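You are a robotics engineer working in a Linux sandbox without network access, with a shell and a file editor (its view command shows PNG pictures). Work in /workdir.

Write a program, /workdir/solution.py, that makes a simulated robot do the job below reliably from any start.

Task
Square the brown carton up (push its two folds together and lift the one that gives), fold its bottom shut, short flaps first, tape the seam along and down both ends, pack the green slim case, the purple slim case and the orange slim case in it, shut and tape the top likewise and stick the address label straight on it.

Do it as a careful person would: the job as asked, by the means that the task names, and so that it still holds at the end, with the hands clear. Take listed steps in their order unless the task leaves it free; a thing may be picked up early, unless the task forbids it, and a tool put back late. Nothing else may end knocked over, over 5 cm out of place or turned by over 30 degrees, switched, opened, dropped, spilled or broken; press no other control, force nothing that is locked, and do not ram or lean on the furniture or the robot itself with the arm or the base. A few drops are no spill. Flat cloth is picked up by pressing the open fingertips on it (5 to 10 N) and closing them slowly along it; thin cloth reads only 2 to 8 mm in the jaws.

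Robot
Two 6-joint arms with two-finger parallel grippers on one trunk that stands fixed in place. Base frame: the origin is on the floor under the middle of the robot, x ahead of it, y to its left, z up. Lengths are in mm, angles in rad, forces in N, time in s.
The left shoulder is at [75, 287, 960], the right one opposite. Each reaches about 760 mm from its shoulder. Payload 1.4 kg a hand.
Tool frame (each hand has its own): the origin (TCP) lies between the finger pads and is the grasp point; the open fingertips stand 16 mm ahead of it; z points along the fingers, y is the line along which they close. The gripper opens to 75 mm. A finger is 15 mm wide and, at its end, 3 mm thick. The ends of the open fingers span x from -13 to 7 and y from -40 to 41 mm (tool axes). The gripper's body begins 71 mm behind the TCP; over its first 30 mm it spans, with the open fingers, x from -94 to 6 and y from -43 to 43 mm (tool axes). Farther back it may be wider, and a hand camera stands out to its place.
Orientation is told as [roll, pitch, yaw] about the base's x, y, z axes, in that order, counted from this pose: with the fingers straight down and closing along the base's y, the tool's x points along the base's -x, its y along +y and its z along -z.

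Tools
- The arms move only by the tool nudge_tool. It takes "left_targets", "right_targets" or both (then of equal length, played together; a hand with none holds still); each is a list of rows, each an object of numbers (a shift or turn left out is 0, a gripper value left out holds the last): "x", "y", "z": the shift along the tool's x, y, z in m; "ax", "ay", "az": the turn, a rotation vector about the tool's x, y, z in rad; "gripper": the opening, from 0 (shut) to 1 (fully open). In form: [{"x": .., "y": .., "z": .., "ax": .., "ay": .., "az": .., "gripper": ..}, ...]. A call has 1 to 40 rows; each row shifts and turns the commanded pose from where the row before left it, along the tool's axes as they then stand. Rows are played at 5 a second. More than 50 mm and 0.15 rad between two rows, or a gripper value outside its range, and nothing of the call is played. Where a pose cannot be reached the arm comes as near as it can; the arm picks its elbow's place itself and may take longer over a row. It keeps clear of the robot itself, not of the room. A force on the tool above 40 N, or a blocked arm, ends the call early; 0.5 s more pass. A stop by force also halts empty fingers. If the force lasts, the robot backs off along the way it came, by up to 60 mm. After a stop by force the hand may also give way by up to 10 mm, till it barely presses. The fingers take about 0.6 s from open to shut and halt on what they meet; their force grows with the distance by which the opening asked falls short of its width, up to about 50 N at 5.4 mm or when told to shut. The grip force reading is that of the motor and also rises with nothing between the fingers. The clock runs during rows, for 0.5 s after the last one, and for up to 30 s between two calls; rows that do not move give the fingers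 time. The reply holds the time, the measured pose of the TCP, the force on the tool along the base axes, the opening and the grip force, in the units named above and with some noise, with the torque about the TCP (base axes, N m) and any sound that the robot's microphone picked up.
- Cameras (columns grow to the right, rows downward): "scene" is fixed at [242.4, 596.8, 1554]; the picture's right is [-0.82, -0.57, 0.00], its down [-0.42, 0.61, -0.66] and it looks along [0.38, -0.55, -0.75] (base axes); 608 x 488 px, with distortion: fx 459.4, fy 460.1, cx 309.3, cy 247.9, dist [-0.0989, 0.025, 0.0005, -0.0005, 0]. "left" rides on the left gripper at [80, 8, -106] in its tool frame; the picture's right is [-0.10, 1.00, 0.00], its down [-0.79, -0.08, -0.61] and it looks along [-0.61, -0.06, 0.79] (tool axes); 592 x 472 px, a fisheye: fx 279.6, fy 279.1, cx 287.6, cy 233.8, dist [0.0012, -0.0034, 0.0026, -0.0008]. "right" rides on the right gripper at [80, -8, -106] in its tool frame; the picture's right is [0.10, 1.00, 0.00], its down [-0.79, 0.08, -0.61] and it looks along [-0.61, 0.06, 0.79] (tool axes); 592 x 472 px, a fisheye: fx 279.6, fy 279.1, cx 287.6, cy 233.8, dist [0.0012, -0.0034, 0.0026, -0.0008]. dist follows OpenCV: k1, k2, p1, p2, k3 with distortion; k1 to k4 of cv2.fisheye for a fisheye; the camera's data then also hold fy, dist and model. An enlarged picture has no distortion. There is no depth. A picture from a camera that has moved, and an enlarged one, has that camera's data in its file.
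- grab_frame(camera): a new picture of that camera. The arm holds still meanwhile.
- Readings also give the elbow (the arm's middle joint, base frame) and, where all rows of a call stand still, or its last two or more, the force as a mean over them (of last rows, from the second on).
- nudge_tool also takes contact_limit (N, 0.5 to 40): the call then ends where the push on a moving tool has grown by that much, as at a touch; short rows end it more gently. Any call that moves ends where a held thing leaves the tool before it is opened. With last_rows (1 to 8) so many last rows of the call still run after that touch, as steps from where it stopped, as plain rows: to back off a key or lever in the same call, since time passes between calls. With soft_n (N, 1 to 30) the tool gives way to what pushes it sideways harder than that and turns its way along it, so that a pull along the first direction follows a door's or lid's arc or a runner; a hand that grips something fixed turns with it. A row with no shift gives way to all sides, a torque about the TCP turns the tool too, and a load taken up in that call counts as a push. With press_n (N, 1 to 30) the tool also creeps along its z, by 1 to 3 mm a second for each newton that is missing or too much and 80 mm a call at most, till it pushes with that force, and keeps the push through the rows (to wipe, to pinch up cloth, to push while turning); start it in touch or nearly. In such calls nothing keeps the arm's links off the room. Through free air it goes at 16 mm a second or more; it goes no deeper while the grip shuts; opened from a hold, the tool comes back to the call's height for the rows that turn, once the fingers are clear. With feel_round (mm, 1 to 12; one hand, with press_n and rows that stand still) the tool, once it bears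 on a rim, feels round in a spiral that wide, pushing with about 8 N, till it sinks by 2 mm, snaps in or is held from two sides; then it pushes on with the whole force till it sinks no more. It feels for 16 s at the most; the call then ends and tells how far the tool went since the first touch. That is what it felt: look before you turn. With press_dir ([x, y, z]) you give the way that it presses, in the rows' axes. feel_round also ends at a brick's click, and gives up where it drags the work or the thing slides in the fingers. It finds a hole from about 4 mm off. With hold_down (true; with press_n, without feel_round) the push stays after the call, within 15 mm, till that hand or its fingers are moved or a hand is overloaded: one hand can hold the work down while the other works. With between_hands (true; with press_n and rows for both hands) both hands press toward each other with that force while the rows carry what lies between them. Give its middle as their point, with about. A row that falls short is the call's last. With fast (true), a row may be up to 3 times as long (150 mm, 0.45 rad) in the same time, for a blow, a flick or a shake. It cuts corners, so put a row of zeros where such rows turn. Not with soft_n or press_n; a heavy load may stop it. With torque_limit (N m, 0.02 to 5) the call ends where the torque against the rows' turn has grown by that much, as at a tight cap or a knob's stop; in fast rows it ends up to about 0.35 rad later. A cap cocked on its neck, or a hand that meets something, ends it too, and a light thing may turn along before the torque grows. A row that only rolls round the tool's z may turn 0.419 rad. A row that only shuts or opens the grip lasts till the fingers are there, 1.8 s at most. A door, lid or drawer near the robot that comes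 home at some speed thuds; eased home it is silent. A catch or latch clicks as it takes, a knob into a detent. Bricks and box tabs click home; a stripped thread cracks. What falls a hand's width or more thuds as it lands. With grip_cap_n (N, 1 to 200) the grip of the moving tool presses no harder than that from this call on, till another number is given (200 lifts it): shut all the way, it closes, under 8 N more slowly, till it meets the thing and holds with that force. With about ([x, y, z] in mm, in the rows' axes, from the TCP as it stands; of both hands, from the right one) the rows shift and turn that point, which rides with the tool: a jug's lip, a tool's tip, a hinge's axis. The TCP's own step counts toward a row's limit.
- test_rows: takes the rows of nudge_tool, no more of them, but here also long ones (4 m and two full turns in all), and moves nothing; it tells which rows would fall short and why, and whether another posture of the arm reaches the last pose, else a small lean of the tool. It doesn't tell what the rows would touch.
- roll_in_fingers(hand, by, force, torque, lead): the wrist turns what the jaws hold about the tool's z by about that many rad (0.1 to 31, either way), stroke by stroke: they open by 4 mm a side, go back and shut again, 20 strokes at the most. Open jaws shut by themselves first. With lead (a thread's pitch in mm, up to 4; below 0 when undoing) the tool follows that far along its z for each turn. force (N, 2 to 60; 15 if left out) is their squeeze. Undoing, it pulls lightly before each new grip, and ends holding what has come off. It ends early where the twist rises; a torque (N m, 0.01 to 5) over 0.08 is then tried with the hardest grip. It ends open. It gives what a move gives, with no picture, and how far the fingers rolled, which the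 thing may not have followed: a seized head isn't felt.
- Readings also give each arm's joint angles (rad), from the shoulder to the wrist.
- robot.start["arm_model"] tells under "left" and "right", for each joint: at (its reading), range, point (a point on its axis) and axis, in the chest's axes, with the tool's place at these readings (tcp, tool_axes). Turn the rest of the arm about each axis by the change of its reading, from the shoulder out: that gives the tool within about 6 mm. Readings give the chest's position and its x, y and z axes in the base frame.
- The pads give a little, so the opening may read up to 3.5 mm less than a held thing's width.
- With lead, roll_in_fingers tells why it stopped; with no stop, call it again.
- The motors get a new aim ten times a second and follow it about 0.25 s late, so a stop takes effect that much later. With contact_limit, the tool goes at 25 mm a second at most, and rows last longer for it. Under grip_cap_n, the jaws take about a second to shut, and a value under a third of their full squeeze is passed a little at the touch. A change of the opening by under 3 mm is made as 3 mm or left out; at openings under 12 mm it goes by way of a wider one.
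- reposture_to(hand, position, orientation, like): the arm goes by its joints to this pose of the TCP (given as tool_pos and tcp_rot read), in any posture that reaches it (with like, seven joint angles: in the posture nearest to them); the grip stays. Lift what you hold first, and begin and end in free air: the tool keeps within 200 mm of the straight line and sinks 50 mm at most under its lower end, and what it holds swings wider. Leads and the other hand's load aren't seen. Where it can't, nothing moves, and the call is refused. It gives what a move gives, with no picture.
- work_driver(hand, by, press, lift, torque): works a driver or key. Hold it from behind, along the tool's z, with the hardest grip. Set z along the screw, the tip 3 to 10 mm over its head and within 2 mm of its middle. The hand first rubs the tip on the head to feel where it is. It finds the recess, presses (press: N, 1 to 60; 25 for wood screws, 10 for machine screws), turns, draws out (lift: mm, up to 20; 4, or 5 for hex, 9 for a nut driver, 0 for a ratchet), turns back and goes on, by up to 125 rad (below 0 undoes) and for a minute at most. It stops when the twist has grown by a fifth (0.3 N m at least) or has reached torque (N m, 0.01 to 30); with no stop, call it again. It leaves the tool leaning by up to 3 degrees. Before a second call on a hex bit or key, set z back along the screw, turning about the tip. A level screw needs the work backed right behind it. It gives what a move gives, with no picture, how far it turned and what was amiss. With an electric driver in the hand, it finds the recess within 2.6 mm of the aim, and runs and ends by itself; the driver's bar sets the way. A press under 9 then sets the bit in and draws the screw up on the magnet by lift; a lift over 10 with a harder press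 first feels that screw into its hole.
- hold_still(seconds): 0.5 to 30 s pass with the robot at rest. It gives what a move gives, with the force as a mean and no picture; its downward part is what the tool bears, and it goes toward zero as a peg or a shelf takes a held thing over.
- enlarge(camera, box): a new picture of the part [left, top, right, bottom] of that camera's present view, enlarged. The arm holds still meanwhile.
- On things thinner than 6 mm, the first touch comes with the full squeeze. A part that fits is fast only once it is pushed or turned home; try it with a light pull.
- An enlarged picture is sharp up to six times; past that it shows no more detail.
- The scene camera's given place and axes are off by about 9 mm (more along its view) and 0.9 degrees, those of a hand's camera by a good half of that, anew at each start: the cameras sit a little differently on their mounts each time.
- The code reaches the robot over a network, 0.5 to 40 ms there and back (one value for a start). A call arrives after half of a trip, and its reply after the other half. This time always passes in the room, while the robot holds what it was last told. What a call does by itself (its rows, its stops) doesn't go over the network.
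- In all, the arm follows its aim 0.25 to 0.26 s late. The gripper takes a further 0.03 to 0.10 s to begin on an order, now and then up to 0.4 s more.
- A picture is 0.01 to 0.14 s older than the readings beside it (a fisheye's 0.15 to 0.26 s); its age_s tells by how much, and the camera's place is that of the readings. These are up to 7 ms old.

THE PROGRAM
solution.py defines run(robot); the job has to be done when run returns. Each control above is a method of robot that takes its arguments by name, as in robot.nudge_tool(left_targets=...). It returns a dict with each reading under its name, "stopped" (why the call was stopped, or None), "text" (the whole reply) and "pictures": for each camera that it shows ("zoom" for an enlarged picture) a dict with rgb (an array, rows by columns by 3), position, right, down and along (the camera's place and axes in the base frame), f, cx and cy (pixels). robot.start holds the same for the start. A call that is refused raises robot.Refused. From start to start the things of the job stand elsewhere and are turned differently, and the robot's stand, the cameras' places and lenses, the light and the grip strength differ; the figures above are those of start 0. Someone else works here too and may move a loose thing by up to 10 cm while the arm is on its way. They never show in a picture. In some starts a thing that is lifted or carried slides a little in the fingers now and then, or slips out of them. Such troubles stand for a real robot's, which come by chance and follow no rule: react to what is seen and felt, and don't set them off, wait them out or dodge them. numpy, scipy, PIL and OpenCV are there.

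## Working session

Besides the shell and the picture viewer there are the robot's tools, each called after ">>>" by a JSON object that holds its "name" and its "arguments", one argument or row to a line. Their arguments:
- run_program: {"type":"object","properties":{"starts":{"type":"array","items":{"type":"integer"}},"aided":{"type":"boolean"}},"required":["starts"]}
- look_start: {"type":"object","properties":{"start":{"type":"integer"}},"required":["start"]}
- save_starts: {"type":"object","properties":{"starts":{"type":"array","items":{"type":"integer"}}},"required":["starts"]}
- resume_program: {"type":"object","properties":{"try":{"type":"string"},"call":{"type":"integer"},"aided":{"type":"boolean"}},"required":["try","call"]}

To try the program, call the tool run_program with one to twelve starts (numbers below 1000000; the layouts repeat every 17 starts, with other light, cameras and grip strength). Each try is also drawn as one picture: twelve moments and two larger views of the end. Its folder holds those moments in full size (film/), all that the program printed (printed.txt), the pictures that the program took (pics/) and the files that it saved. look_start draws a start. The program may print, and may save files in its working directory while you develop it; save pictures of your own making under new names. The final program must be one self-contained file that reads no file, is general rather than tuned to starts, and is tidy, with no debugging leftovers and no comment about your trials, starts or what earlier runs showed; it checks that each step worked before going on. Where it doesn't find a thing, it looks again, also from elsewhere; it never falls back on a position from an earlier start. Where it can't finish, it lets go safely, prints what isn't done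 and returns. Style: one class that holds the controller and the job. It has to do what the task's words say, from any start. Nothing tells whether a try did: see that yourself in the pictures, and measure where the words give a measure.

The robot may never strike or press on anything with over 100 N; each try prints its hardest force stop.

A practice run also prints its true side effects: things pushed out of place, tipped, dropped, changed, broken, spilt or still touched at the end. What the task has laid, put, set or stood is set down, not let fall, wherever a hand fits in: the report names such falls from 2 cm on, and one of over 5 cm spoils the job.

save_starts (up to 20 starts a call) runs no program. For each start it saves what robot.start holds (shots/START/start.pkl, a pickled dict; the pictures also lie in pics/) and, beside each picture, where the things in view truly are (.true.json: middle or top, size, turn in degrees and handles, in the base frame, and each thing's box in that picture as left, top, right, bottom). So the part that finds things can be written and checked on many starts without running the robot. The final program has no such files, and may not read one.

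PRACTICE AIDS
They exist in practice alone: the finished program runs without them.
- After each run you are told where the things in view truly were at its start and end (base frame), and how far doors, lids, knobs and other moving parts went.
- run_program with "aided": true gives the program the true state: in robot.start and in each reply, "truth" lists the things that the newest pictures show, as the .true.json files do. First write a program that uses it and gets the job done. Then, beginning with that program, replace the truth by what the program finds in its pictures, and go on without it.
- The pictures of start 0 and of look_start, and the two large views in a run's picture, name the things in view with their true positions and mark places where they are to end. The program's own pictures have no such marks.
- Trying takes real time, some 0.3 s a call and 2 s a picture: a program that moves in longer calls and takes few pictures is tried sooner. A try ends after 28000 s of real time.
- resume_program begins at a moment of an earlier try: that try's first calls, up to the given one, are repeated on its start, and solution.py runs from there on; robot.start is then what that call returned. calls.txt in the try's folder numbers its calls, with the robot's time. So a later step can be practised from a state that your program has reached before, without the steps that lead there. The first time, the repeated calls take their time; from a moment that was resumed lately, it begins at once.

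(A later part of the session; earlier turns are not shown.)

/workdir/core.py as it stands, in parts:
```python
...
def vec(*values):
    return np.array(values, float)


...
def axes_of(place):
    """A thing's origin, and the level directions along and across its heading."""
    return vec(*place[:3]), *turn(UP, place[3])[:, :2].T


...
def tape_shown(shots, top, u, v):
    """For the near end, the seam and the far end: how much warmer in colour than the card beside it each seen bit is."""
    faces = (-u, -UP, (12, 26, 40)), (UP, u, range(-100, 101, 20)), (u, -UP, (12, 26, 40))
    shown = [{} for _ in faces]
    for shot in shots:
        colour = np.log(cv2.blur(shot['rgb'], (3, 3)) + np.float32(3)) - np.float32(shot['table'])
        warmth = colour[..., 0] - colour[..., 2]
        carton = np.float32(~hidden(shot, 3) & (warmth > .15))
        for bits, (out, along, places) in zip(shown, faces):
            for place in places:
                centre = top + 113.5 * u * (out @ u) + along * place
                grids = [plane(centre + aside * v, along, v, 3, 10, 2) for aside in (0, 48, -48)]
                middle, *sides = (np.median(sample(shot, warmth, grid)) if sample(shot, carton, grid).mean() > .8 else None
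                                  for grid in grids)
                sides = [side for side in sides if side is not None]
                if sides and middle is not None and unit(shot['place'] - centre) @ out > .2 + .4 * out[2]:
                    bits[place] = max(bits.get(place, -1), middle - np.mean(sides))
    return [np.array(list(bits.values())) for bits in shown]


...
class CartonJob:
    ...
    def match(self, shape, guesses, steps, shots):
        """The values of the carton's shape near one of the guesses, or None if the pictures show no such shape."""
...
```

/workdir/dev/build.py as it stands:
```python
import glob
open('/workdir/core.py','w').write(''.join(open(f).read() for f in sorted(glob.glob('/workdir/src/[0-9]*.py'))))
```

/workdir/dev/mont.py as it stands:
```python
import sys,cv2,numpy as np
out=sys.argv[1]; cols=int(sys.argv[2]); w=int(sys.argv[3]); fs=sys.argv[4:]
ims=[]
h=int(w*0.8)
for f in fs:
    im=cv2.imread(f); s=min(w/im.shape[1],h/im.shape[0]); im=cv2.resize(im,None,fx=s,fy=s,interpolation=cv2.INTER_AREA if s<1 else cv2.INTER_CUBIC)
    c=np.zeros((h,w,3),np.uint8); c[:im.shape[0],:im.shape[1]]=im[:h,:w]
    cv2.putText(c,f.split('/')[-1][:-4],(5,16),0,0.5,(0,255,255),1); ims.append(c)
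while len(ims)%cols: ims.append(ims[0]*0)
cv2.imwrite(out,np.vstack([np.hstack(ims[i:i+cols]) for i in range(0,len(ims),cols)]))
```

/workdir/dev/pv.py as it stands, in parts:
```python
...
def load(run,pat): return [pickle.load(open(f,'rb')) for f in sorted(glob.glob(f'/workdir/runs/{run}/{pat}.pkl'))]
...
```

```bash
cd /workdir; cat src/90_pack.py src/91_label.py; cat dev/h.py; cat dev/sol_full.py
```

```text
    # ---- Turning the carton over and packing it ----

    def turn_over(self):
        """Pinches the long walls under the carton's centre of weight and lifts, so that it swings onto its bottom."""
        pinched = self.pinched
        first = self.come_to(lambda: self.find_carton(SHUT)[[0, 1, 3]], lambda found: pinched(found, -16, 200, 55))
        last = self.packing
        self.together(pinched(first, -16, 102, 30), pinched(first, -16, 102, 10))
        self.settle(*HANDS, within=2.5)
        self.together(pinched(first, -16, 102, 0, 2), pinched(first, -16, 102, 0, 9), step=5)
        self.require(abs(length(self.point('left') - self.point('right')) - 180) < 12, 'the fingertips missed the walls')
        for height in (130, 160, 190):
            self.together(pinched(first, -16, height, 0, 9), step=8, rest=2)
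            self.require(length(self.point('left') - self.point('right')) > 168, 'the fingertips slid off the walls')
        self.together(pinched((first + last) / 2, -22, 190, 0, 9), pinched(last, -30, 180, 0, 9), step=8, swing=3, rest=4)
        self.together(*(pinched(last, along, height, 0, 9) for along, height in ((-30, 135), (-8, 112), (16, 84))), step=6)
        self.together(pinched(last, 16, 86, 0, 1), pinched(last, 16, 95, 35), pinched(last, 0, 210, 60), step=15)
        self.park(*HANDS)
        self.places['carton'] = vec(*last[:2], self.table + 52.3, last[2], 90, 0, 0, 0, 0)

    def tape_is_up(self):
        return np.median(self.see_tape(np.r_[self.box()[0][:2], self.table + 189])[1]) > .35

    def set_upright(self):
        """Turns the carton onto its taped bottom, from whichever side it stands or lies on."""
        if not self.lies_open(90):
            self.places['carton'][[2, 4]] = self.table + 136.5, 0
            self.find_carton(SHUT)
            if self.tape_is_up():
                self.turn_over()
        if self.lies_open(90):
            self.stand_up()
        self.places['carton'][[2, 4]] = self.table + 52.3, 90
        self.find_carton(OPEN)
        self.require(not self.tape_is_up(), 'the carton did not turn over')

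    def on_case(self, place, height=0., grip=None, along=22, least=0):
        """The right hand on a lying case, leaned toward its shoulder no more than it has to be."""
        middle, ahead, _ = axes_of(place)
        middle[2] = self.table + 16 + height
        back = unit((60 - middle[0], -300 - middle[1], 0))
        ahead *= np.sign(ahead @ (.6 * back - Y))
        return self.roomiest('right', [Aim(middle + along * ahead, leaned(ahead, lean * back), TIP, grip=grip)
                                       for lean in range(least, 46, 2)], .05)

    def is_at_hand(self, place):
        """Whether the upright hand reaches a case here, clear of the label's feeder and of the carton being packed."""
        aim, carton = self.on_case(place, 0, 68), vec(*self.packing[:2], self.table + 52.3, self.packing[2])
        return aim.R[2, 2] < -cos(7) and self.clearance('right', aim, 'address label', carton=carton) > 6

    def draw_case(self, name):
        """Draws a case by one fingertip toward the right shoulder and past the carton, which makes way if need be."""

        def on_top(place, height=0.):
            return self.on_case(place, 22 + height, 0, 0, 16)

        self.find_carton()
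        if min(self.clearance('right', on_top(self.places[name], height), 'carton') for height in (0, 90)) < 10:
            self.bring(self.packing + (0, 90, 0))
        place = self.come_to(lambda: self.find(name), lambda found: {'right': on_top(found, 90)})
        way = unit((60 - place[0], -300 - place[1] - 3 * max(place[1] + 190 - self.packing[1], 0), 0, 0))
        place = place - 4 * way
        self.go('right', on_top(place, 12))
        self.settle('right', within=3)
        self.touch({'right': on_top(place, -4)}, -UP, 5)
        self.places[name] = place + way * np.clip(self.reach_to(place) - 470, 45, 110)
        goal = on_top(self.places[name], self.point('right')[2] - self.table - 38)
        self.go('right', shifted(goal, force=2 * way[:3] - 5 * UP), step=8)
        self.lift_off('right', by=100 * UP)
        self.park('right')

    @staticmethod
    def reach_to(place):
        return length(place[:2] - (60, -300))

    def in_carton(self, aside, height, grip=None):
        """The right hand's fingertips at this height over the table, its body clear of the carton's flaps."""
        middle, u, v = self.box()
        pitch, ahead = (np.interp(height, (70, 120, 170, 220), column) for column in ((-2, 3, 13, 20), (-7, -2, 8, 8)))
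        middle[2] = self.table + height
        lean = np.interp(aside, (-36, -10, 10, 38), (12, 0, 0, -7))
        return self.roomiest('right', [Aim(middle + ahead * u + aside * v, leaned(-u, lean * v - (pitch + more) * u), grip=grip)
                                       for more in range(0, 16, 2)], .03)

    def take_case(self, name):
        for _ in range(6):
            if self.is_at_hand(self.find(name)):
                break
            self.draw_case(name)
        self.bring(self.packing, 25)
        place = self.come_to(lambda: self.find(name), lambda found: {'right': self.on_case(found, 110, 68)})
        self.require(self.is_at_hand(place), f'the {name} lies out of reach')
        self.go('right', self.on_case(place, 35, 68))
        self.settle('right', within=2)
        self.go('right', self.on_case(place, 0, 68), step=12)
        self.settle('right', within=2.5)
        self.require(self.has_arrived('right'), f'the hand did not get down round the {name}')
        self.grip(['right'], 0, 25)
        self.require(33 < self.opening('right') < 58, f'the hand missed the {name}')
        self.held['right'] = name
        self.go('right', self.on_case(place, 30), self.on_case(place, 90), step=15)

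    def put_case_back(self, name):
        place = self.places[name]
        self.go('right', self.on_case(place, 120), by_joints=True)
        self.go('right', self.on_case(place, 25), self.on_case(place, -2), step=10)
        self.grip(['right'], 68)
        self.go('right', self.on_case(place, 110))

    def put_case(self, name, aside):
        """Lowers the held case to the carton's floor, or else onto the cases that lie there, and lets it go."""
        _, u, v = self.box()
        self.go('right', shifted(self.in_carton(0, 255), -200 * v - 40 * u), by_joints=True)
        self.go('right', self.in_carton(0, 255))
        earlier = self.places['carton']
        if (abs(self.find_carton(cameras=('scene', 'left')) - earlier)[:4] < (8, 8, 1, 3)).all():
            self.places['carton'] = earlier
        for heights in (255, 220, 170), (120, 80):
            self.go('right', *(self.in_carton(aside, height) for height in heights), step=15)
            self.settle('right', within=3)
            self.require(self.has_arrived('right', 10), f'the {name} met the carton')
        for nudge in (0, 5, -5, 10, -10, 0):
            self.go('right', self.in_carton(aside + nudge, 62), self.in_carton(aside + nudge, 40), step=6)
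            if self.point('right')[2] < self.table + 51:
                self.go('right', self.in_carton(aside + nudge, 21), step=6)
            if self.point('right')[2] < self.table + 38:
                break
        self.require(self.point('right')[2] < self.table + 72, f'the {name} did not go into the carton')
        self.held['right'] = None
        self.aim_here('right')
        self.grip(['right'], self.opening('right') + 11 if len(self.packed) < 2 else max(self.opening('right') + 5, 52))
        self.leave_carton()
        self.grip(['right'], 0, 25)
        if self.opening('right') > 20:
            self.held['right'] = name
            raise RuntimeError(f'the {name} stuck in the fingers')

    def leave_carton(self):
        """Takes the right hand up out of the carton, if it is in it."""
        along, aside, _ = self.on_carton('right')
        heights = [height for height in (62, 120, 170, 220) if self.table + height > self.point('right')[2]]
        if abs(along) < 100 and abs(aside) < 75 and heights:
            self.go('right', *(self.in_carton(aside, height, None if self.held['right'] or height < 100 else 0)
                               for height in heights), step=14)

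    def look_inside(self):
        """Notes which cases lie on the carton's floor, and how far to the left of its middle."""
        self.go('right', self.in_carton(0, 255, 0), by_joints=True)
        self.go('right', self.in_carton(0, 225), rest=2)
        shot, (middle, u, v) = self.look('right'), self.box()
        starts = [np.r_[(middle + 15 * u + aside * v)[:2], self.table + 7, self.places['carton'][3]] for aside in (-55, 0, 55)]
        for name in CASES:
            place, quality = max((fit([shot], THINGS[name][0], case_shape, start, (8, 8, 0, 4), 130) for start in starts),
                                 key=lambda found: found[1])
            if quality > .4 and (abs((place[:3] - middle) @ np.c_[u, v]) < (70, 85)).all():
                self.packed[name] = (place[:3] - middle) @ v
        return sorted(self.packed.values())

    def spread_cases(self, aside):
        """Goes down beside the packed cases and opens the fingers in the middle, which pushes the cases to the walls."""
        self.go('right', *(self.in_carton(aside, height, 0) for height in (170, 120, 55)))
        self.settle('right', within=2)
        self.go('right', self.in_carton(aside, 19), step=8)
        self.require(self.point('right')[2] < self.table + 34, 'the fingers found no gap between the cases')
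        self.go('right', *(self.in_carton(0, 21, opening) for opening in (20, 35, 48, 56)), rest=4)
        self.grip(['right'], 45)
        self.leave_carton()

    def pack(self):
        """Lays a case along each long wall and the third one between them."""
        self.bring(self.packing)
        self.find('address label')
        spreads = 0
        for _ in range(7):
            taken = self.look_inside()
            if len(taken) == 3:
                return self.park('right')
            if spreads < 2 and len(taken) == 2 and 62 < taken[1] - taken[0] < 111:
                self.spread_cases(np.mean(taken))
                spreads += 1
            elif spreads < 2 and len(taken) == 1 and abs(taken[0]) < 24:
                self.spread_cases(-36 if taken[0] > 0 else 38)
                spreads += 1
            else:
                name = min(set(CASES) - set(self.packed), key=lambda name: self.reach_to(self.places[name]))
                self.park('right')
                self.take_case(name)
                self.put_case(name, np.mean(taken) if len(taken) == 2 else -36 if taken and taken[0] > 0 else 38)
        raise RuntimeError('the cases did not all go in')

    # ---- Labelling ----

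    @staticmethod
    def pinch(p, ahead, pitch, grip=None):
        """The right hand's fingertips at p, one above the other, pointing ahead and down by `pitch`."""
        z, x = ahead * cos(pitch) - UP * sin(pitch), cross(ahead, UP)
        return Aim(p, np.column_stack([x, cross(z, x), z]), grip=grip)

    def at_feeder(self, back, up, pitch=20, grip=None):
        """The right hand at the end of the label that stands out from its feeder."""
        middle, ahead, _ = axes_of(self.places['address label'])
        middle[2] = self.table + 75 + up
        return self.pinch(middle - (42 + back) * ahead, ahead, pitch, grip)

    def on_label(self, along, aside, height):
        middle, u, v = self.box()
        return Aim(middle + along * u + (43 + aside) * v + (52.5 + height) * UP, leaned(v, 15 * v - 8 * u), grip=0)

    def take_label(self):
        """Pinches the label's free end and peels it off."""
        self.come_to(lambda: self.find('address label'), lambda _: {'right': self.at_feeder(40, 60, 45, 30)})
        self.go('right', self.at_feeder(35, 8, 25))
        self.settle('right', within=2)
        self.go('right', self.at_feeder(0, 0), step=10)
        self.settle('right', within=2)
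        self.grip(['right'], 0)
        self.held['right'] = 'address label'
        self.go('right', *(self.at_feeder(*stage) for stage in ((0, 12), (5, 40, 25), (15, 80, 30), (25, 130, 30))), step=8)

    def put_label_back(self):
        self.go('right', self.at_feeder(0, 130, 30), by_joints=True)
        self.go('right', self.at_feeder(0, 50, 25), self.at_feeder(0, 4), step=8)
        self.grip(['right'], 20)
        self.go('right', self.at_feeder(40, 4), self.at_feeder(40, 130, 45), step=10)

    def label_in_fingers(self):
        """How far the label is shifted and twisted in the fingers."""
        p, R = forward('right', self.joints('right'))

        def see(shots):
            shots = [dict(shot, screens=[]) for shot in shots]
            sits, quality = fit(shots, 'white', lambda *sits: [held_label(*sits) @ R.T + p], ZERO, (4, 4, 3), 110)
            return sits if quality > .55 else None

        sits = self.search(see, ('scene', 'left'))
        if sits is None:
            self.held['right'] = None
            raise RuntimeError('the label is not in the fingers')
        return sits

    def lay_label(self):
        """Lays the label along the seam on the left flap, far end first."""
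        aside = along = twist = 0.

        def over_place(back, height, grip=None):
            middle, u, v = self.box()
            aim = self.pinch(middle - (42 + back) * u + 43 * v + (52.5 + height) * UP, u, 30, grip)
            return aim._replace(R=aim.R @ turn(Y, -twist), at=TIP + (aside, 0, along))

        self.find_carton(SHUT, cameras=('scene', 'left'))
        self.go('right', shifted(over_place(0, 115), -130 * self.box()[2]), over_place(0, 95))
        self.find_carton(cameras=('scene', 'left'))
        aside, along, twist = self.label_in_fingers()
        self.go('right', over_place(-12, 80))
        self.settle('right', within=1.5)
        self.go('right', over_place(-14, 58), over_place(-4, 35), over_place(0, 14), step=8)
        self.go('left', self.on_label(35, 30, 70), by_joints=True)
        self.touch({'left': self.on_label(35, 0, 10)}, -UP, 6)
        self.go('right', over_place(0, 19, 14), rest=4)
        self.held['right'], self.labelled = None, True
        self.go('right', over_place(15, 16), over_place(40, 16), step=6)
        self.go('right', over_place(50, 60), shifted(over_place(30, 120), -120 * self.box()[2]))
        self.lift_off('left')
        self.park('right')

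    def press_label(self):
        """Presses the label down all over, from its middle line outward."""
        self.go('left', self.on_label(35, 0, 60), by_joints=True)
        self.touch({'left': self.on_label(35, 0, 10)}, -UP, 6)
        top = self.on_carton('left')[2]
        self.lift_off('left', by=15 * UP)
        for aside, way in (0, -1), (-26, 1), (26, -1):
            dabs = [self.on_label(way * along, aside, top) for along in (-45, -22, 0, 22, 45)]
            self.go('left', *(shifted(dab, up * UP, force=-force * UP) for dab in dabs
                              for up, force in ((12, 0), (0, 0), (0, 7), (0, 7), (0, 0), (12, 0))), step=12)
        self.retreat('left')
        self.park('left')

    def label_is_on(self):
        """Looks whether the label lies on the carton's top, in line with its edges."""
        shots, carton, (middle, _, v) = self.looks(), self.places['carton'], self.box()
        place, quality = fit(shots, 'white', label_shape, np.r_[middle + 43 * v - 22.5 * UP, carton[3]], (10, 10, 0, 3), 130)
        carton = self.match(standing_shape, [carton], STANDING_STEPS, [dict(shot, screens=label_shape(*place)) for shot in shots])
        if quality < .6 or carton is None:
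            return False
        middle, u, v = axes_of(carton)
        return abs(place[3] - carton[3]) < 8 and (abs((place[:3] - middle) @ np.c_[u, v]) < (56, 54)).all()

    def label(self):
        if not self.labelled:
            self.take_label()
            self.lay_label()
        self.press_label()
        self.require(self.label_is_on(), 'the label does not lie straight on the carton')
"""dev harness: logging, pictures, truth, checkpoints"""
import sys,os,pickle,copy,inspect,time,traceback
sys.path[:0]=['/workdir','/workdir/dev']
_src=''.join(open(f).read() for f in sorted(__import__('glob').glob('/workdir/src/[0-9]*.py')))
open('core_used.py','w').write(_src); sys.path.insert(0,os.getcwd()); sys.dont_write_bytecode=True
from core_used import *
np.set_printoptions(precision=1,suppress=True,linewidth=200)
def I(v): return str(np.round(np.asarray(v,float)).astype(int).tolist()).replace(' ','')
SKIP=('robot','lf','tf')
class Dev(CartonJob):
    def __init__(s,robot,resume=None):
        s.n=0; s.lf=open('log.txt','w'); s.tf=open('trace.txt','w'); s.truth={}; s.fresh={}
        CartonJob.__init__(s,robot); s.note(robot.start)
        if resume:
            t,c=resume; d=pickle.load(open(f'/workdir/runs/{t}/ck{c}.pk','rb')); s.__dict__.update(d); s.reading.update({k:v for k,v in robot.start.items() if k!='pictures'})
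            for f in d.get('extra',{}): pass
    def note(s,r):
        if r.get('truth') is not None:
            s.fresh={t['name']:t for t in r['truth']}; s.truth.update(s.fresh)
    def log(s,*a): print(*a,file=s.lf,flush=True); print('==',*a,file=s.tf,flush=True)
    def ck(s,tag=''):
        pickle.dump({k:v for k,v in s.__dict__.items() if k not in SKIP},open(f'ck{s.n}.pk','wb')); s.log('CK',s.n,tag,'t%.0f'%s.reading['clock'])
    def call(s,control,**k):
        r=CartonJob.call(s,control,**k); s.n+=1; s.note(r)
        if control=='nudge_tool' and s.held['left']:
            o=[]
            for h in HANDS:
                (p,R),(p2,R2)=forward(h,s.sent[h]),forward(h,s.motors(h)); o+=[I(p-p2),'%.0f %.2f'%(length(p-p2),length(rotvec(R@R2.T))),'F',s.reading[h+'_force'],'%.1f'%length(vec(*s.reading[h+'_force']))]
            print('      lag',s.n,len(k.get('left_targets',[])),*o,'STOP' if r['stopped'] else '',file=s.tf)
        for l in r['text'].split('\n'):
            if not l.startswith(('clock','stops so','left_','right_','chest','left joints','right joints')) and l.strip() and control!='grab_frame': (s.log if not l.startswith('heard') else lambda *a:print(*a,file=s.tf))('  #%d>>'%s.n,l[:170])
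        return r
    def where(s):
        return '<'.join(f'{f.function}:{f.lineno}' for f in inspect.stack(0)[2:6] if f.function not in('go','together','move','grip','run','<module>','look','where'))[:60]
    def move(s,left=None,right=None,**k):
        try: CartonJob.move(s,left,right,**k)
        finally:
            for h,w in zip(HANDS,(left,right)):
                if w:
                    a=s.aim[h]; R=forward(h,s.joints(h))[1]
                    print(f"#{s.n} t{s.reading['clock']:.0f} {s.where()} {h[0]} p{I(s.point(h))} e{I(s.point(h)-a.p)} r{I(np.degrees(rotvec(R@a.R.T)))} F{I(s.push(h))} g{s.opening(h):.0f} m{s.slack(h,a):.2f}",file=s.tf,flush=True)
    def look(s,camera,name=None):
        shot=CartonJob.look(s,camera); nm=f'p{s.n:03d}_{name or camera}'
        if not getattr(s,'nopics',0):
            cv2.imwrite(nm+'.png',shot['rgb'][:,:,::-1]); pickle.dump(dict(shot,truth=s.fresh,where=s.where()),open(nm+'.pkl','wb'))
        return shot
    def T(s,name=''): return s.truth[('brown carton '+name).strip()]
    def flaps(s,end='bottom'): return ' '.join('%s%.0f'%(n[0],s.truth.get(f'brown carton {n} {end} flap',{'now':-99})['now']) for n in('left','right','front','back'))+' sq%.0f'%s.T('left wall')['now']
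    def spot(s,name,shots,near=None):
        p=CartonJob.spot(s,name,shots,near); tn={'flat carton':'brown carton','tape gun':'red tape gun'}.get(name,name.replace(' case',' slim case')); t=s.truth.get(tn); o=''
        if t and p is not None:
            c=vec(*t['centre']); yaw=t['yaw']
            if name=='flat carton': c=c+turn(UP,yaw)@vec(85,0,0)
            if name=='tape gun': c=c+turn(UP,yaw)@vec(-91,-16,0)
            if name in('flat carton','address label'): yaw+=90
            o='d'+I([*(p[:2]-c[:2]),(p[3]-yaw+90)%180-90])
        print('spot',name,None if p is None else I(p),o,'q%.2f'%QL[-1],file=s.tf if p is not None else s.lf,flush=True); return p
    def match(s,shape,g,*a,**k):
        p=CartonJob.match(s,shape,g,*a,**k); print('follow#%d'%s.n,shape.__name__,None if p is None else I(p),'q',np.round(QL[-len(g):],2).tolist(),'l',np.round(LL[-len(g):],2).tolist(),s.tru(),file=s.tf if p is not None or 'lies_open' in s.where() else s.lf,flush=True); return p
    def tru(s):
        try:
            f,k,l,r=(vec(*s.T(n)['centre']) for n in('','back wall','left wall','right wall')); c=(f+k+l+r)/4; v=f-k; v*=np.sign(v[1])
            return 'TRUE '+I([*c,heading(v)-90])+' B '+s.flaps()+' T '+s.flaps('top')[:-5]
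        except KeyError: return 'TRUE ?'
import core_used as _C
QL=[0];LL=[0]; _fit,_lo=_C.fit,_C.leftover
def _f(*a,**k):
    r=_fit(*a,**k); QL.append(float(r[1])); return r
def _l(*a,**k):
    r=_lo(*a,**k); LL.append(float(r)); return r
_C.fit,_C.leftover=_f,_l
def steps(s,*names):
    for n in names:
        getattr(s,n)(); s.ck(n+' '+s.tru())
def go(robot,fn,resume=None,cls=Dev):
    s=cls(robot,resume)
    try: fn(s)
    except Exception as e: s.log('EXC',repr(e),[f'{f.name}:{f.lineno}' for f in traceback.extract_tb(e.__traceback__)[1:]]); print('EXC',repr(e)[:150])
def auto(robot,plan,redo=0,cls=Dev):
    """plan: list of step names or callables; a resumed run goes on after the step of its checkpoint"""
    import glob
    res=None
    if robot.start['clock']>1:
        c=[]
        for f in sorted(glob.glob('/workdir/runs/*/ck*.pk'))[::-1][:400]:
            try: d=pickle.load(open(f,'rb')); r=d['reading']
            except Exception: continue
            c.append((abs(r['clock']-robot.start['clock'])/10+sum(length(vec(*r[h+'_tool_pos'])-robot.start[h+'_tool_pos']) for h in HANDS),len(c),f,d['n']))
        e,_,f,n=min(c); res=f.split('/')[-2],n
    def main(s):
        if res: s.log('resumed',res,'%.2f'%e)
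        k=plan.count(0)
        for i,st in list(enumerate(plan))[k:]:
            s.nopics=st=='calibrate'
            if isinstance(st,str): n,*a=st.split(':'); getattr(s,n)(*a)
            else: st(s)
            s.stage=i+1; s.ck((st if isinstance(st,str) else st.__name__)+' '+s.tru())
    go(robot,main,res,cls)
def _fo(s,hand,flap,a,b,_f=CartonJob.fold_on):
    try: _f(s,hand,flap,a,b)
    finally:
        if s.truth: s.note(s.call('grab_frame',camera='scene')); print('   ',flap,b,'tw',s.twists[flap],s.tru(),file=s.tf)
Dev.fold_on=_fo
def _ro(s,aim,n,f,_f=CartonJob.roll):
    k=len(s.sounds); r=_f(s,aim,n,f); c,u,v=s.box(); B=np.c_[u,v,UP]
    snd=[x[7:] for x in s.sounds[k:]]
    print('    roll',I((s.point('left')-c-52.5*UP)@B),I(s.push('left')@B),I((s.point('right')-c-52.5*UP)@B),snd,troller(s) if s.truth and DEEP[0] and (n[2]<.5 or s.on_carton('left')[0]>80) else '',file=s.tf); return r
DEEP=[0]
def troller(s):
    s.note(s.call('grab_frame',camera='scene')); t=s.fresh.get('red tape gun')
    if not t or 'centre' not in t: return '?'
    try:
        z=forward('left',s.joints('left'))[1][:,2]; a=unit(vec(*t['centre'])-t['handles'][0]); b=unit(cross(z,a)); x=a*cos(9.7)+b*sin(9.7); y=cross(z,x); p=vec(*t['centre'])+141.5*x+50.5*y
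        f,k,l,r=(vec(*s.T(n)['centre']) for n in('','back wall','left wall','right wall')); c=(f+k+l+r)/4; v=unit(f-k); v*=np.sign(v[1]); u=unit(l-r); u*=np.sign(u[0]); w=cross(u,v)
        return 'T'+I((p-c-52.5*w)@np.c_[u,v,w])+' tilt%.0f'%np.degrees(u[2])
    except Exception as e: return repr(e)
Dev.roll=_ro
def inhand(s):
    if not s.truth: return
    s.looks(('scene','left')); t=s.fresh.get('red tape gun')
    if t:
        p,R=forward('left',s.joints('left')); s.log('gun centre',I((vec(*t['centre'])-p)@R),'(45,-16,0) handle',[I((vec(*h)-p)@R) for h in t.get('handles',[])],'(-46,0,0) w',s.opening('left'))
def unfold(s,shot,name):
    m,u,v=s.box(); top=m+52.5*UP; o=[]
    for c,a,hl in((top-113.5*u-50*UP,UP,50),(top,u,114),(top+113.5*u-50*UP,-UP,50)):
        g=plane(c,a,v,hl,88,1); o.append(np.dstack([sample(shot,shot['rgb'][:,:,k].astype(np.float32),g) for k in(2,1,0)]))
    cv2.imwrite(name+'.png',np.hstack(o).astype(np.uint8))
def chk(s):
    s.find_carton((90,90,90,90)); m,u,v=s.box(); top=m+52.5*UP
    unfold(s,s.look('scene'),'u0')
    a=Aim(top+135*u+100*v+20*UP,leaned(u+.5*v,10*v)); s.go('left',shifted(a,60*UP),by_joints=True); s.go('left',a,rest=2); unfold(s,s.look('left'),'u1'); s.retreat('left'); s.park('left')
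    a=Aim(top-125*u-100*v+20*UP,leaned(-u-.5*v,-10*v)); s.go('right',shifted(a,60*UP),by_joints=True); s.go('right',a,rest=2); unfold(s,s.look('right'),'u2'); s.retreat('right'); s.park('right')

def _cg(s,_f=CartonJob.check_gun):
    try: _f(s)
    finally: print('    gun',np.round(s.roller_at-ROLLER,1),'q%.2f'%QL[-1],file=s.tf)
Dev.check_gun=_cg

def _w(name,ck=True):
    f=getattr(Dev,name)
    def g(s,*a,**k):
        s.nopics=name=='calibrate'
        try: r=f(s,*a,**k)
        except RuntimeError as e:
            if not getattr(e,'seen',0): e.seen=1; s.log('ERR #%d'%s.n,e,[f'{x.name}:{x.lineno}' for x in traceback.extract_tb(e.__traceback__)[1:] if x.name not in('g','require')],s.tru())
            raise
        if ck: s.ck(name+('' if r is None else '='+str(r))+' '+s.tru())
        else: print('--',name,r,file=s.tf)
        return r
    setattr(Dev,name,g)
for _n in 'calibrate set_up seal set_upright pack label let_go'.split(): _w(_n)
for _n in 'take_stock drag_flat square stand_up carry shove draw_case slide_gun fold_short_flaps hold_seam tape_near_end tape_seam tape_far_end lay_gun_down check_tape turn_over look_inside take_case put_case take_label lay_label label_is_on tape_is_up'.split(): _w(_n,False)
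def full(robot,first=0,pre=None,last=99):
    """the whole job, or from step `first` of a resumed run"""
    def job(s):
        if pre: pre(s)
        st=s.steps(); s.steps=lambda:dict(list(st.items())[first:last]); 
        try: s.run()
        finally: del s.steps
    auto(robot,[job] if not first else [0,job])
SKIP=SKIP+('steps',)
import sys; sys.path.insert(0,'/workdir/dev')
from h import *
DEEP[0]=1
def run(robot):
    full(robot)
```

```bash
cd /workdir; cat dev/tp.py dev/T dev/F dev/R; for k in 36 40 49; do ls runs/113_start$k/*.png | wc -l; done; dev/T 113_start36 559 600 | cut -c1-200 | head -50
```

```text
import sys,glob,pickle,re
sys.path.insert(0,'/workdir')
from core import *
np.set_printoptions(precision=2,suppress=True,linewidth=220)
def checks(d):
    place=None; out=[]
    for l in open(d+'/trace.txt'):
        m=re.match(r'follow#(\d+) standing_shape \[(.*?)\]',l)
        if m: place=vec(*m[2].split(',')); n=int(m[1])
        if l.startswith('-- check_tape'):
            fs=[f for f in glob.glob(d+'/p*.pkl') if n<int(f.split('/p')[-1].split('_')[0])<n+22]
            fs=sorted(fs,key=lambda f:int(f.split('/p')[-1].split('_')[0]))[:3]
            out.append((n,place,[pickle.load(open(f,'rb')) for f in fs],l.split()[-1]))
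    return out
def unfold(shot,top,u,v):
    o=[]
    for c,a,hl in((top-113.5*u-50*UP,UP,50),(top,u,114),(top+113.5*u-50*UP,-UP,50)):
        g=plane(c,a,v,hl,75,1); o.append(np.dstack([sample(shot,shot['rgb'][:,:,k].astype(np.float32),g) for k in(2,1,0)]))
    return np.hstack(o).astype(np.uint8)
if __name__=='__main__':
    rows=[]
    for a in sys.argv[1:]:
        d,*sel=a.split(':')
        for i,(n,place,shots,res) in enumerate(checks('/workdir/runs/'+d)):
            if sel and str(i) not in sel[0]: continue
            m,u,v=axes_of(place); top=m+52.5*UP
            print(d,i,n,res,*tape_shown(shots,top,u,v))
            rows.append(np.hstack([unfold(s,top,u,v) for s in shots]))
    cv2.imwrite('/workdir/dev/a.png',np.vstack(rows))
#!/bin/bash
# trace of run $1 from call $2 (to $3)
awk -v a=$2 -v b=${3:-99999} '/^#/{n=substr($1,2)+0} n>=a&&n<=b' /workdir/runs/$1*/trace.txt | grep -v "settle:\|^      lag" | sed -E 's/ t[0-9]+ ([a-z_]+):[0-9]+[^ ]* / \1 /; s/_shape//' | cut -c1-150
#!/bin/bash
# montage of film frames: F run i j k...
r=$(ls -d /workdir/runs/$1* | head -1); shift; fs=(); a=($r/film/*.png); for i in "$@"; do fs+=("${a[$i]}"); done
python3 /workdir/dev/mont.py /workdir/dev/a.png ${C:-3} ${W:-500} "${fs[@]}"
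#!/usr/bin/env python3
import sys,re,glob
for d in sorted(glob.glob(f'/workdir/runs/{sys.argv[1]}*')):
    o=''; print('---',d.split('/')[-1])
    for l in open(d+'/trace.txt'):
        m=re.match(r'\s+roll \[(.*?)\] \[(.*?)\] \[.*?\] \[(.*?)\] ?(T\[.*?\])?',l)
        if m: o+=' '+m[1]+('R' if 'rip' in m[3] else '')+('S' if 'snap' in m[3] else '')+(m[4][1:] if m[4] and len(sys.argv)>2 else '')
        elif l.startswith('-- tape_'): o+=' |'
        elif l.startswith('-- check_tape') or 'ERR' in l:
            if o: print(o, l[:40].strip())
            o=''
206
217
208
#559 search l p[228,461,1012] e[2,-2,3] r[1,-1,0] F[1,1,-1] g0 m0.44
#559 search r p[272,-255,1013] e[-1,-1,2] r[0,0,0] F[1,1,-2] g0 m0.36
-- check_tape True
== CK 559 seal TRUE [383,51,876,24] B l90 r90 f90 b90 sq91 T l0 r1 f1 b1 t824
follow#562 tube None q [0.75, 0.77] l [0.08, 0.08] TRUE [383,51,876,24] B l90 r90 f90 b90 sq91 T l0 r1 f1 b1
follow#565 standing [387,36,874,21,0,90,90,88,80] q [0.92] l [0.04] TRUE [383,51,876,24] B l90 r90 f90 b90 sq91 T l0 r1 f1 b1
#569 retreat l p[230,461,1036] e[2,0,-1] r[-1,0,0] F[-2,-1,2] g0 m0.37
#569 retreat r p[272,-257,1035] e[0,-2,-3] r[0,0,0] F[-1,0,2] g0 m0.29
#570 search l p[224,364,993] e[-6,-1,-4] r[-1,3,0] F[1,0,1] g0 m0.17
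#570 search r p[230,-365,1001] e[0,0,4] r[0,-1,0] F[2,0,-3] g0 m0.17
#574 search l p[377,258,994] e[-7,1,-4] r[1,2,0] F[1,0,1] g0 m0.33
#574 search r p[388,-256,995] e[4,1,-3] r[0,-1,0] F[-1,0,2] g0 m0.46
#578 search l p[312,141,1021] e[-2,0,1] r[0,0,0] F[0,0,-1] g0 m0.19
#578 search r p[312,-139,1020] e[-3,2,0] r[0,0,0] F[0,0,0] g0 m0.32
#582 search l p[229,468,1045] e[0,8,7] r[3,-1,1] F[1,-1,-2] g0 m0.37
#582 search r p[271,-256,1040] e[-1,-2,2] r[0,0,0] F[1,1,-1] g0 m0.29
#583 search l p[227,461,1012] e[0,-1,3] r[1,-1,0] F[1,1,-2] g0 m0.44
#583 search r p[274,-255,1012] e[0,-1,2] r[0,0,0] F[1,1,-2] g0 m0.36
== ERR #583 the top of the carton does not show ['tape_is_up:1516', 'see_tape:1457'] TRUE [383,51,876,24] B l90 r90 f90 b90 sq91 T l0 r1 f1 b1
#585 let_go l p[225,463,1008] e[-1,1,-4] r[-1,1,0] F[-1,-1,2] g12 m0.43
#585 let_go r p[276,-256,1009] e[1,-1,-4] r[0,0,0] F[-1,-1,3] g12 m0.37
#586 retreat r p[278,-256,1035] e[2,0,-3] r[0,0,0] F[-1,-1,2] g12 m0.29
#587 retreat l p[225,464,1035] e[0,1,-2] r[-1,0,0] F[-1,-1,2] g12 m0.32
#588 park l p[211,461,1017] e[-2,0,2] r[1,0,0] F[3,1,-2] g0 m0.44
#590 park r p[266,-258,1023] e[1,-1,1] r[0,-1,0] F[0,0,-1] g0 m0.35
== CK 591 let_go TRUE [383,51,876,24] B l90 r90 f90 b90 sq91 T l0 r1 f1 b1 t851
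follow#594 tube None q [0.72, 0.75] l [0.07, 0.08] TRUE [383,51,876,24] B l90 r90 f90 b90 sq91 T l0 r1 f1 b1
follow#597 standing [384,38,874,21,0,90,90,88,80] q [0.92] l [0.04] TRUE [383,51,876,24] B l90 r90 f90 b90 sq91 T l0 r1 f1 b1
```

```bash
cd /workdir; r=runs/113_start36; ls $r/p56*.png $r/p57*.png $r/p58*.png | tr '\n' ' '; python3 dev/mont.py dev/a.png 3 500 $r/p566*.png $r/p567*.png $r/p568*.png $r/p579*.png $r/p580*.png $r/p581*.png; python3 - <<'E'
import pickle,glob
for k in (36,40,49,41,50,39,44,43,34):
    f=sorted(glob.glob(f'/workdir/runs/113_start{k}/p*_scene.pkl'))[3]
    s=pickle.load(open(f,'rb')); print(k,s['place'].round())
E
```

```text
runs/113_start36/p560_left.png runs/113_start36/p561_right.png runs/113_start36/p562_scene.png runs/113_start36/p563_left.png runs/113_start36/p564_right.png runs/113_start36/p565_scene.png runs/113_start36/p566_left.png runs/113_start36/p567_right.png runs/113_start36/p568_scene.png runs/113_start36/p571_left.png runs/113_start36/p572_right.png runs/113_start36/p573_scene.png runs/113_start36/p575_left.png runs/113_start36/p576_right.png runs/113_start36/p577_scene.png runs/113_start36/p579_left.png runs/113_start36/p580_right.png runs/113_start36/p581_scene.png 36 [-206.  862. 1607.]
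40 [  72. 1008. 1672.]
49 [ 258.  777. 1410.]
41 [-349.  896. 2069.]
50 [ 221.  903. 1698.]
39 [ -99.  995. 1515.]
44 [-957. 1087. 2077.]
43 [ 132.  685. 1338.]
34 [  59. 1173. 2004.]
```

View /workdir/dev/a.png

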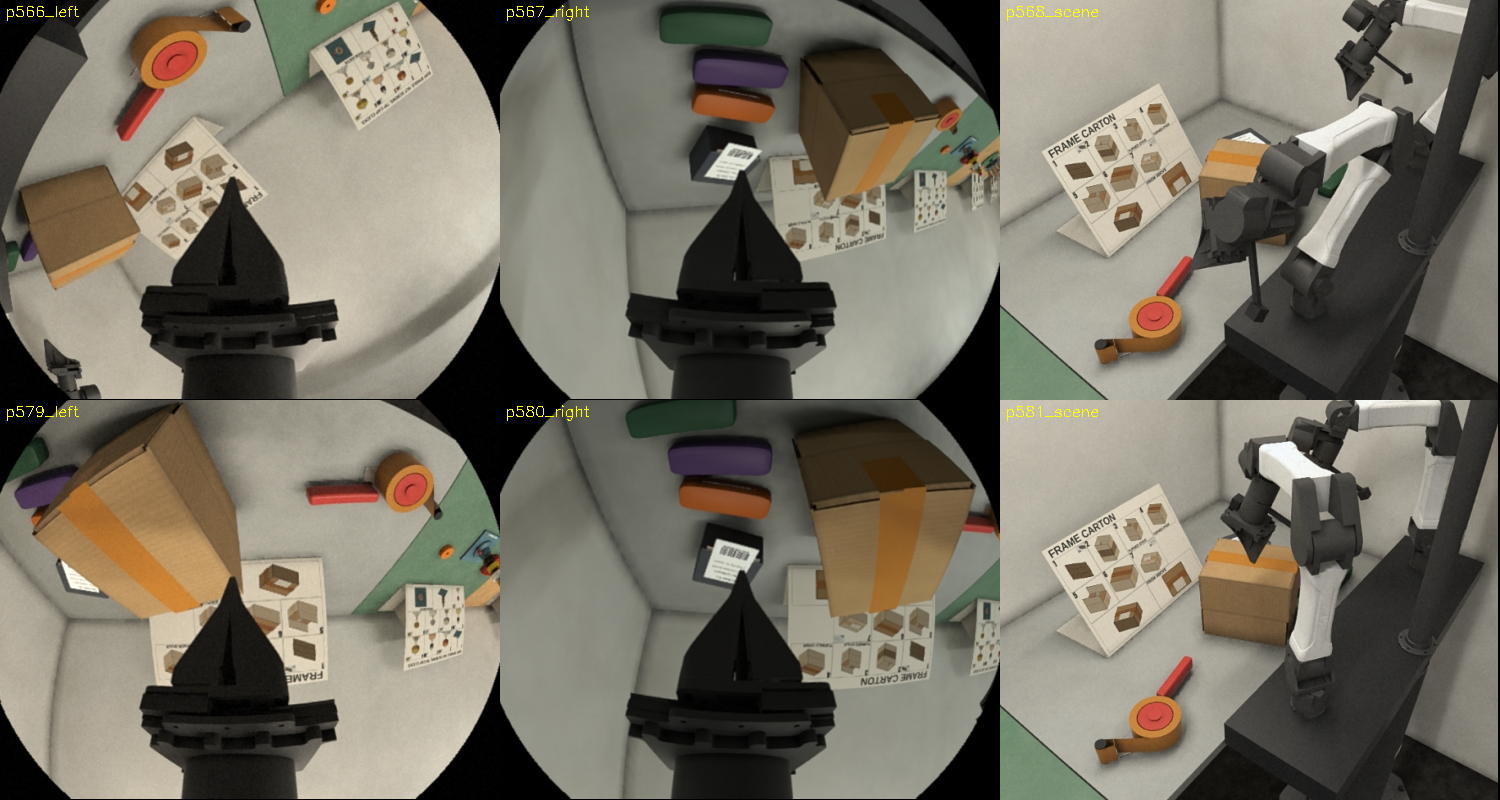

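```bash
cd /workdir; cat > dev/tu.py <<'E'
import sys,glob,pickle,re,inspect
sys.path.insert(0,'/workdir')
import core
from core import *
np.set_printoptions(precision=2,suppress=True,linewidth=220)
src=inspect.getsource(tape_shown)
def variant(k):
    g=dict(core.__dict__); exec(src.replace('.2 + .4 * out[2]','.2 + %f * out[2]'%k),g); return g['tape_shown']
V=[variant(k) for k in (.1,.2)]
for d in sorted(glob.glob('/workdir/runs/113*')+glob.glob('/workdir/runs/106*')):
    place=None; seen=set()
    for l in open(d+'/trace.txt'):
        m=re.match(r'follow#(\d+) standing_shape \[(.*?)\].*TRUE \[(.*?)\]',l)
        if m: place=vec(*m[2].split(',')); n=int(m[1]); z=float(m[3].split(',')[2])
        if l.startswith('-- tape_is_up') or ('ERR' in l and 'tape_is_up' in l):
            if z>830 and 1 in seen or z<830 and 0 in seen: continue
            seen.add(int(z>830))
            fs=[f for f in glob.glob(d+'/p*.pkl') if n<int(f.split('/p')[-1].split('_')[0])<n+4]
            shots=[pickle.load(open(f,'rb')) for f in sorted(fs)]
            m_,u,v=axes_of(place); top=np.r_[m_[:2],m_[2]+(52.5 if place[4]==0 else 136.7)]
            o=[f(shots,top,u,v)[1] for f in V]
            print(d[-11:],'taped' if z>830 else 'open ',len(shots),*['%2d %5.2f %5.2f |'%(len(b),np.median(b) if len(b) else 9,(b.min() if z>830 else b.max()) if len(b) else 9) for b in o])
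E
python3 dev/build.py; python3 dev/tu.py
```

```text
106_start35 taped 1  6  0.65  0.62 |  6  0.65  0.62 |
106_start35 open  1  5 -0.00  0.09 |  5 -0.00  0.09 |
106_start37 taped 3 11  0.64  0.63 | 11  0.64  0.63 |
106_start37 open  3 11 -0.01  0.11 | 11 -0.01  0.11 |
106_start38 taped 3 11  0.73  0.70 | 11  0.73  0.70 |
106_start38 open  3 11 -0.01  0.12 | 11 -0.02  0.04 |
106_start41 taped 3 11  0.70  0.62 | 11  0.70  0.62 |
106_start41 open  3 11  0.00  0.11 | 11  0.00  0.09 |
106_start45 taped 1  4  0.64  0.63 |  4  0.64  0.63 |
106_start45 open  1  4  0.05  0.08 |  4  0.05  0.08 |
106_start47 taped 3 11  0.66  0.65 | 11  0.66  0.65 |
106_start47 open  3 11  0.02  0.07 | 11  0.01  0.04 |
106_start48 taped 1 11  0.63  0.61 | 11  0.63  0.61 |
106_start48 open  1 11  0.00  0.12 | 11  0.00  0.12 |
113_start34 taped 3 11  0.68  0.66 | 11  0.68  0.66 |
113_start34 open  3 11  0.02  0.14 | 11  0.01  0.02 |
113_start36 taped 3 11  0.47  0.44 |  8  0.58  0.44 |
113_start39 taped 3 11  0.39  0.35 |  6  0.52  0.35 |
113_start39 open  3 10  0.00  0.09 |  5 -0.01  0.09 |
113_start40 taped 3 11  0.64  0.64 | 11  0.64  0.64 |
113_start40 open  3 11  0.01  0.33 | 11  0.01  0.33 |
113_start41 taped 3 11  0.71  0.67 | 11  0.71  0.67 |
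113_start41 open  3 11  0.01  0.06 | 11  0.01  0.06 |
113_start43 taped 3 11  0.64  0.61 | 11  0.64  0.61 |
113_start43 open  3 11  0.01  0.15 | 11  0.01  0.06 |
113_start44 taped 3 11  0.31  0.28 |  3  0.32  0.31 |
113_start44 open  3 11 -0.00  0.07 |  4 -0.01  0.02 |
113_start49 taped 3 11  0.68  0.66 | 11  0.68  0.66 |
113_start49 open  3 11  0.02  0.10 | 11  0.01  0.05 |
113_start50 taped 3 11  0.71  0.69 | 11  0.71  0.69 |
113_start50 open  3 11  0.01  0.30 | 11  0.01  0.30 |
```

```bash
cd /workdir; awk '/^#/{n=substr($1,2)+0} n>=300&&n<=330' runs/113_start46/trace.txt | grep -v settle: | sed -E 's/ t[0-9]+ ([a-z_]+):[0-9]+[^ ]* / \1 /; s/_shape//' | cut -c1-190
```

```text
#300 touch l p[322,54,929] e[-1,-2,-1] r[0,0,0] F[0,1,0] g0 m0.63
#301 touch l p[323,51,929] e[0,-5,4] r[-1,0,-1] F[1,0,-1] g0 m0.62
#302 touch l p[319,50,929] e[-4,-6,0] r[-1,1,-1] F[2,-1,-11] g0 m0.63
#303 hold_seam r p[385,84,936] e[-7,6,3] r[1,1,1] F[3,-3,-3] g0 m0.40
#304 hold_seam r p[382,88,932] e[-3,4,0] r[1,0,0] F[1,-1,-11] g0 m0.38
#305 lift_off l p[255,121,984] e[1,-2,5] r[-1,0,0] F[2,-1,-2] g0 m0.21
#306 park l p[213,463,1021] e[0,1,7] r[2,0,0] F[3,2,-3] g0 m0.45
follow#309 standing [390,54,875,24,0,90,90,90,85] q [0.94] l [0.0] TRUE [403,48,876,20] B l90 r90 f90 b85 sq90 T l0 r1 f-1 b12
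-- hold_seam None
spot tape gun [406,328,732,99] d[-17,13,1] q0.80
#312 come_to l p[406,371,873] e[7,-3,0] r[0,-2,0] F[-1,0,0] g60 m0.51
spot tape gun [399,333,745,99] d[-23,18,1] q0.72
#315 take_gun l p[392,377,799] e[0,-1,1] r[0,0,0] F[0,0,-1] g60 m0.49
#316 take_gun l p[393,378,764] e[1,0,1] r[0,0,0] F[0,0,-1] g60 m0.49
#317 take_gun l p[390,377,763] e[-2,-1,0] r[0,0,0] F[0,0,-1] g22 m0.49
      lag 318 10 [5,13,26] 29 0.08 F [-0.6, -0.7, -7.5] 7.6 [-5,-28,-53] 60 0.21 F [2.0, 0.7, 10.5] 10.7 
#318 fetch_gun l p[390,377,890] e[-2,-1,-3] r[0,1,0] F[-1,0,1] g22 m0.49
      lag 319 22 [-8,1,33] 34 0.11 F [0.8, 2.3, -7.1] 7.5 [-5,-28,-53] 60 0.21 F [1.3, 0.4, 9.5] 9.6 
#319 tape_near_end l p[241,112,990] e[-4,0,-7] r[1,1,0] F[-1,2,2] g22 m0.34
    gun [-4.2  0.   4. ] q0.99
      lag 321 11 [0,3,73] 73 0.25 F [0.0, 0.2, -2.7] 2.7 [-4,-32,-58] 67 0.24 F [0.4, -0.1, 2.3] 2.3 STOP
==   #321>> stopped in row 11 (left hand): the arm was blocked; the commanded pose is now the measured one
#321 tape_near_end l p[221,-27,1036] e[0,0,0] r[0,0,0] F[0,0,-4] g22 m0.30
== ERR #321 the arms were stopped: stopped in row 11 (left hand): the arm was blocked; the commanded pose is now the measured one ['tape_near_end:1389', 'go:721', 'move:36', 'move:697'] TRUE
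      lag 323 6 [1,0,50] 50 0.16 F [0.1, -0.3, -1.8] 1.8 [-3,0,-1] 3 0.03 F [-0.1, 0.1, 2.1] 2.1 STOP
==   #323>> stopped in row 6 (left hand): the arm was blocked; the commanded pose is now the measured one
#323 let_go l p[220,-25,1032] e[0,0,0] r[0,0,0] F[0,0,-4] g22 m0.29
#323 let_go r p[382,97,944] e[0,0,0] r[0,0,0] F[0,0,0] g12 m0.36
== ERR #323 the arms were stopped: stopped in row 6 (left hand): the arm was blocked; the commanded pose is now the measured one ['let_go:1798', 'move:36', 'move:697'] TRUE [397,52,876,20] B
      lag 325 6 [1,-2,49] 49 0.16 F [-0.7, -0.7, -2.0] 2.2 [-2,-2,3] 4 0.02 F [0.2, -1.1, 0.9] 1.4 STOP
==   #325>> stopped in row 6 (left hand): the arm was blocked; the commanded pose is now the measured one
#325 let_go l p[219,-22,1026] e[0,0,0] r[0,0,0] F[0,0,-4] g22 m0.27
#325 let_go r p[379,102,950] e[0,0,0] r[0,0,0] F[0,0,0] g24 m0.34
== ERR #325 the arms were stopped: stopped in row 6 (left hand): the arm was blocked; the commanded pose is now the measured one ['let_go:1798', 'move:36', 'move:697'] TRUE [393,51,876,20] B
      lag 327 6 [1,-2,54] 54 0.18 F [-1.2, 0.4, -2.4] 2.7 [-3,2,-4] 6 0.03 F [-0.5, -0.7, 1.1] 1.4 STOP
==   #327>> stopped in row 6 (left hand): the arm was blocked; the commanded pose is now the measured one
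#327 let_go l p[217,-18,1013] e[0,0,0] r[0,0,0] F[0,0,-3] g22 m0.24
#327 let_go r p[379,104,954] e[0,0,0] r[0,0,0] F[0,0,0] g36 m0.34
== ERR #327 the arms were stopped: stopped in row 6 (left hand): the arm was blocked; the commanded pose is now the measured one ['let_go:1798', 'move:36', 'move:697'] TRUE [388,50,876,20] B
      lag 331 7 [0,-2,37] 37 0.09 F [0.0, -1.1, -8.1] 8.2 [2,1,-7] 7 0.02 F [-8.1, -5.4, -4.6] 10.8 
```

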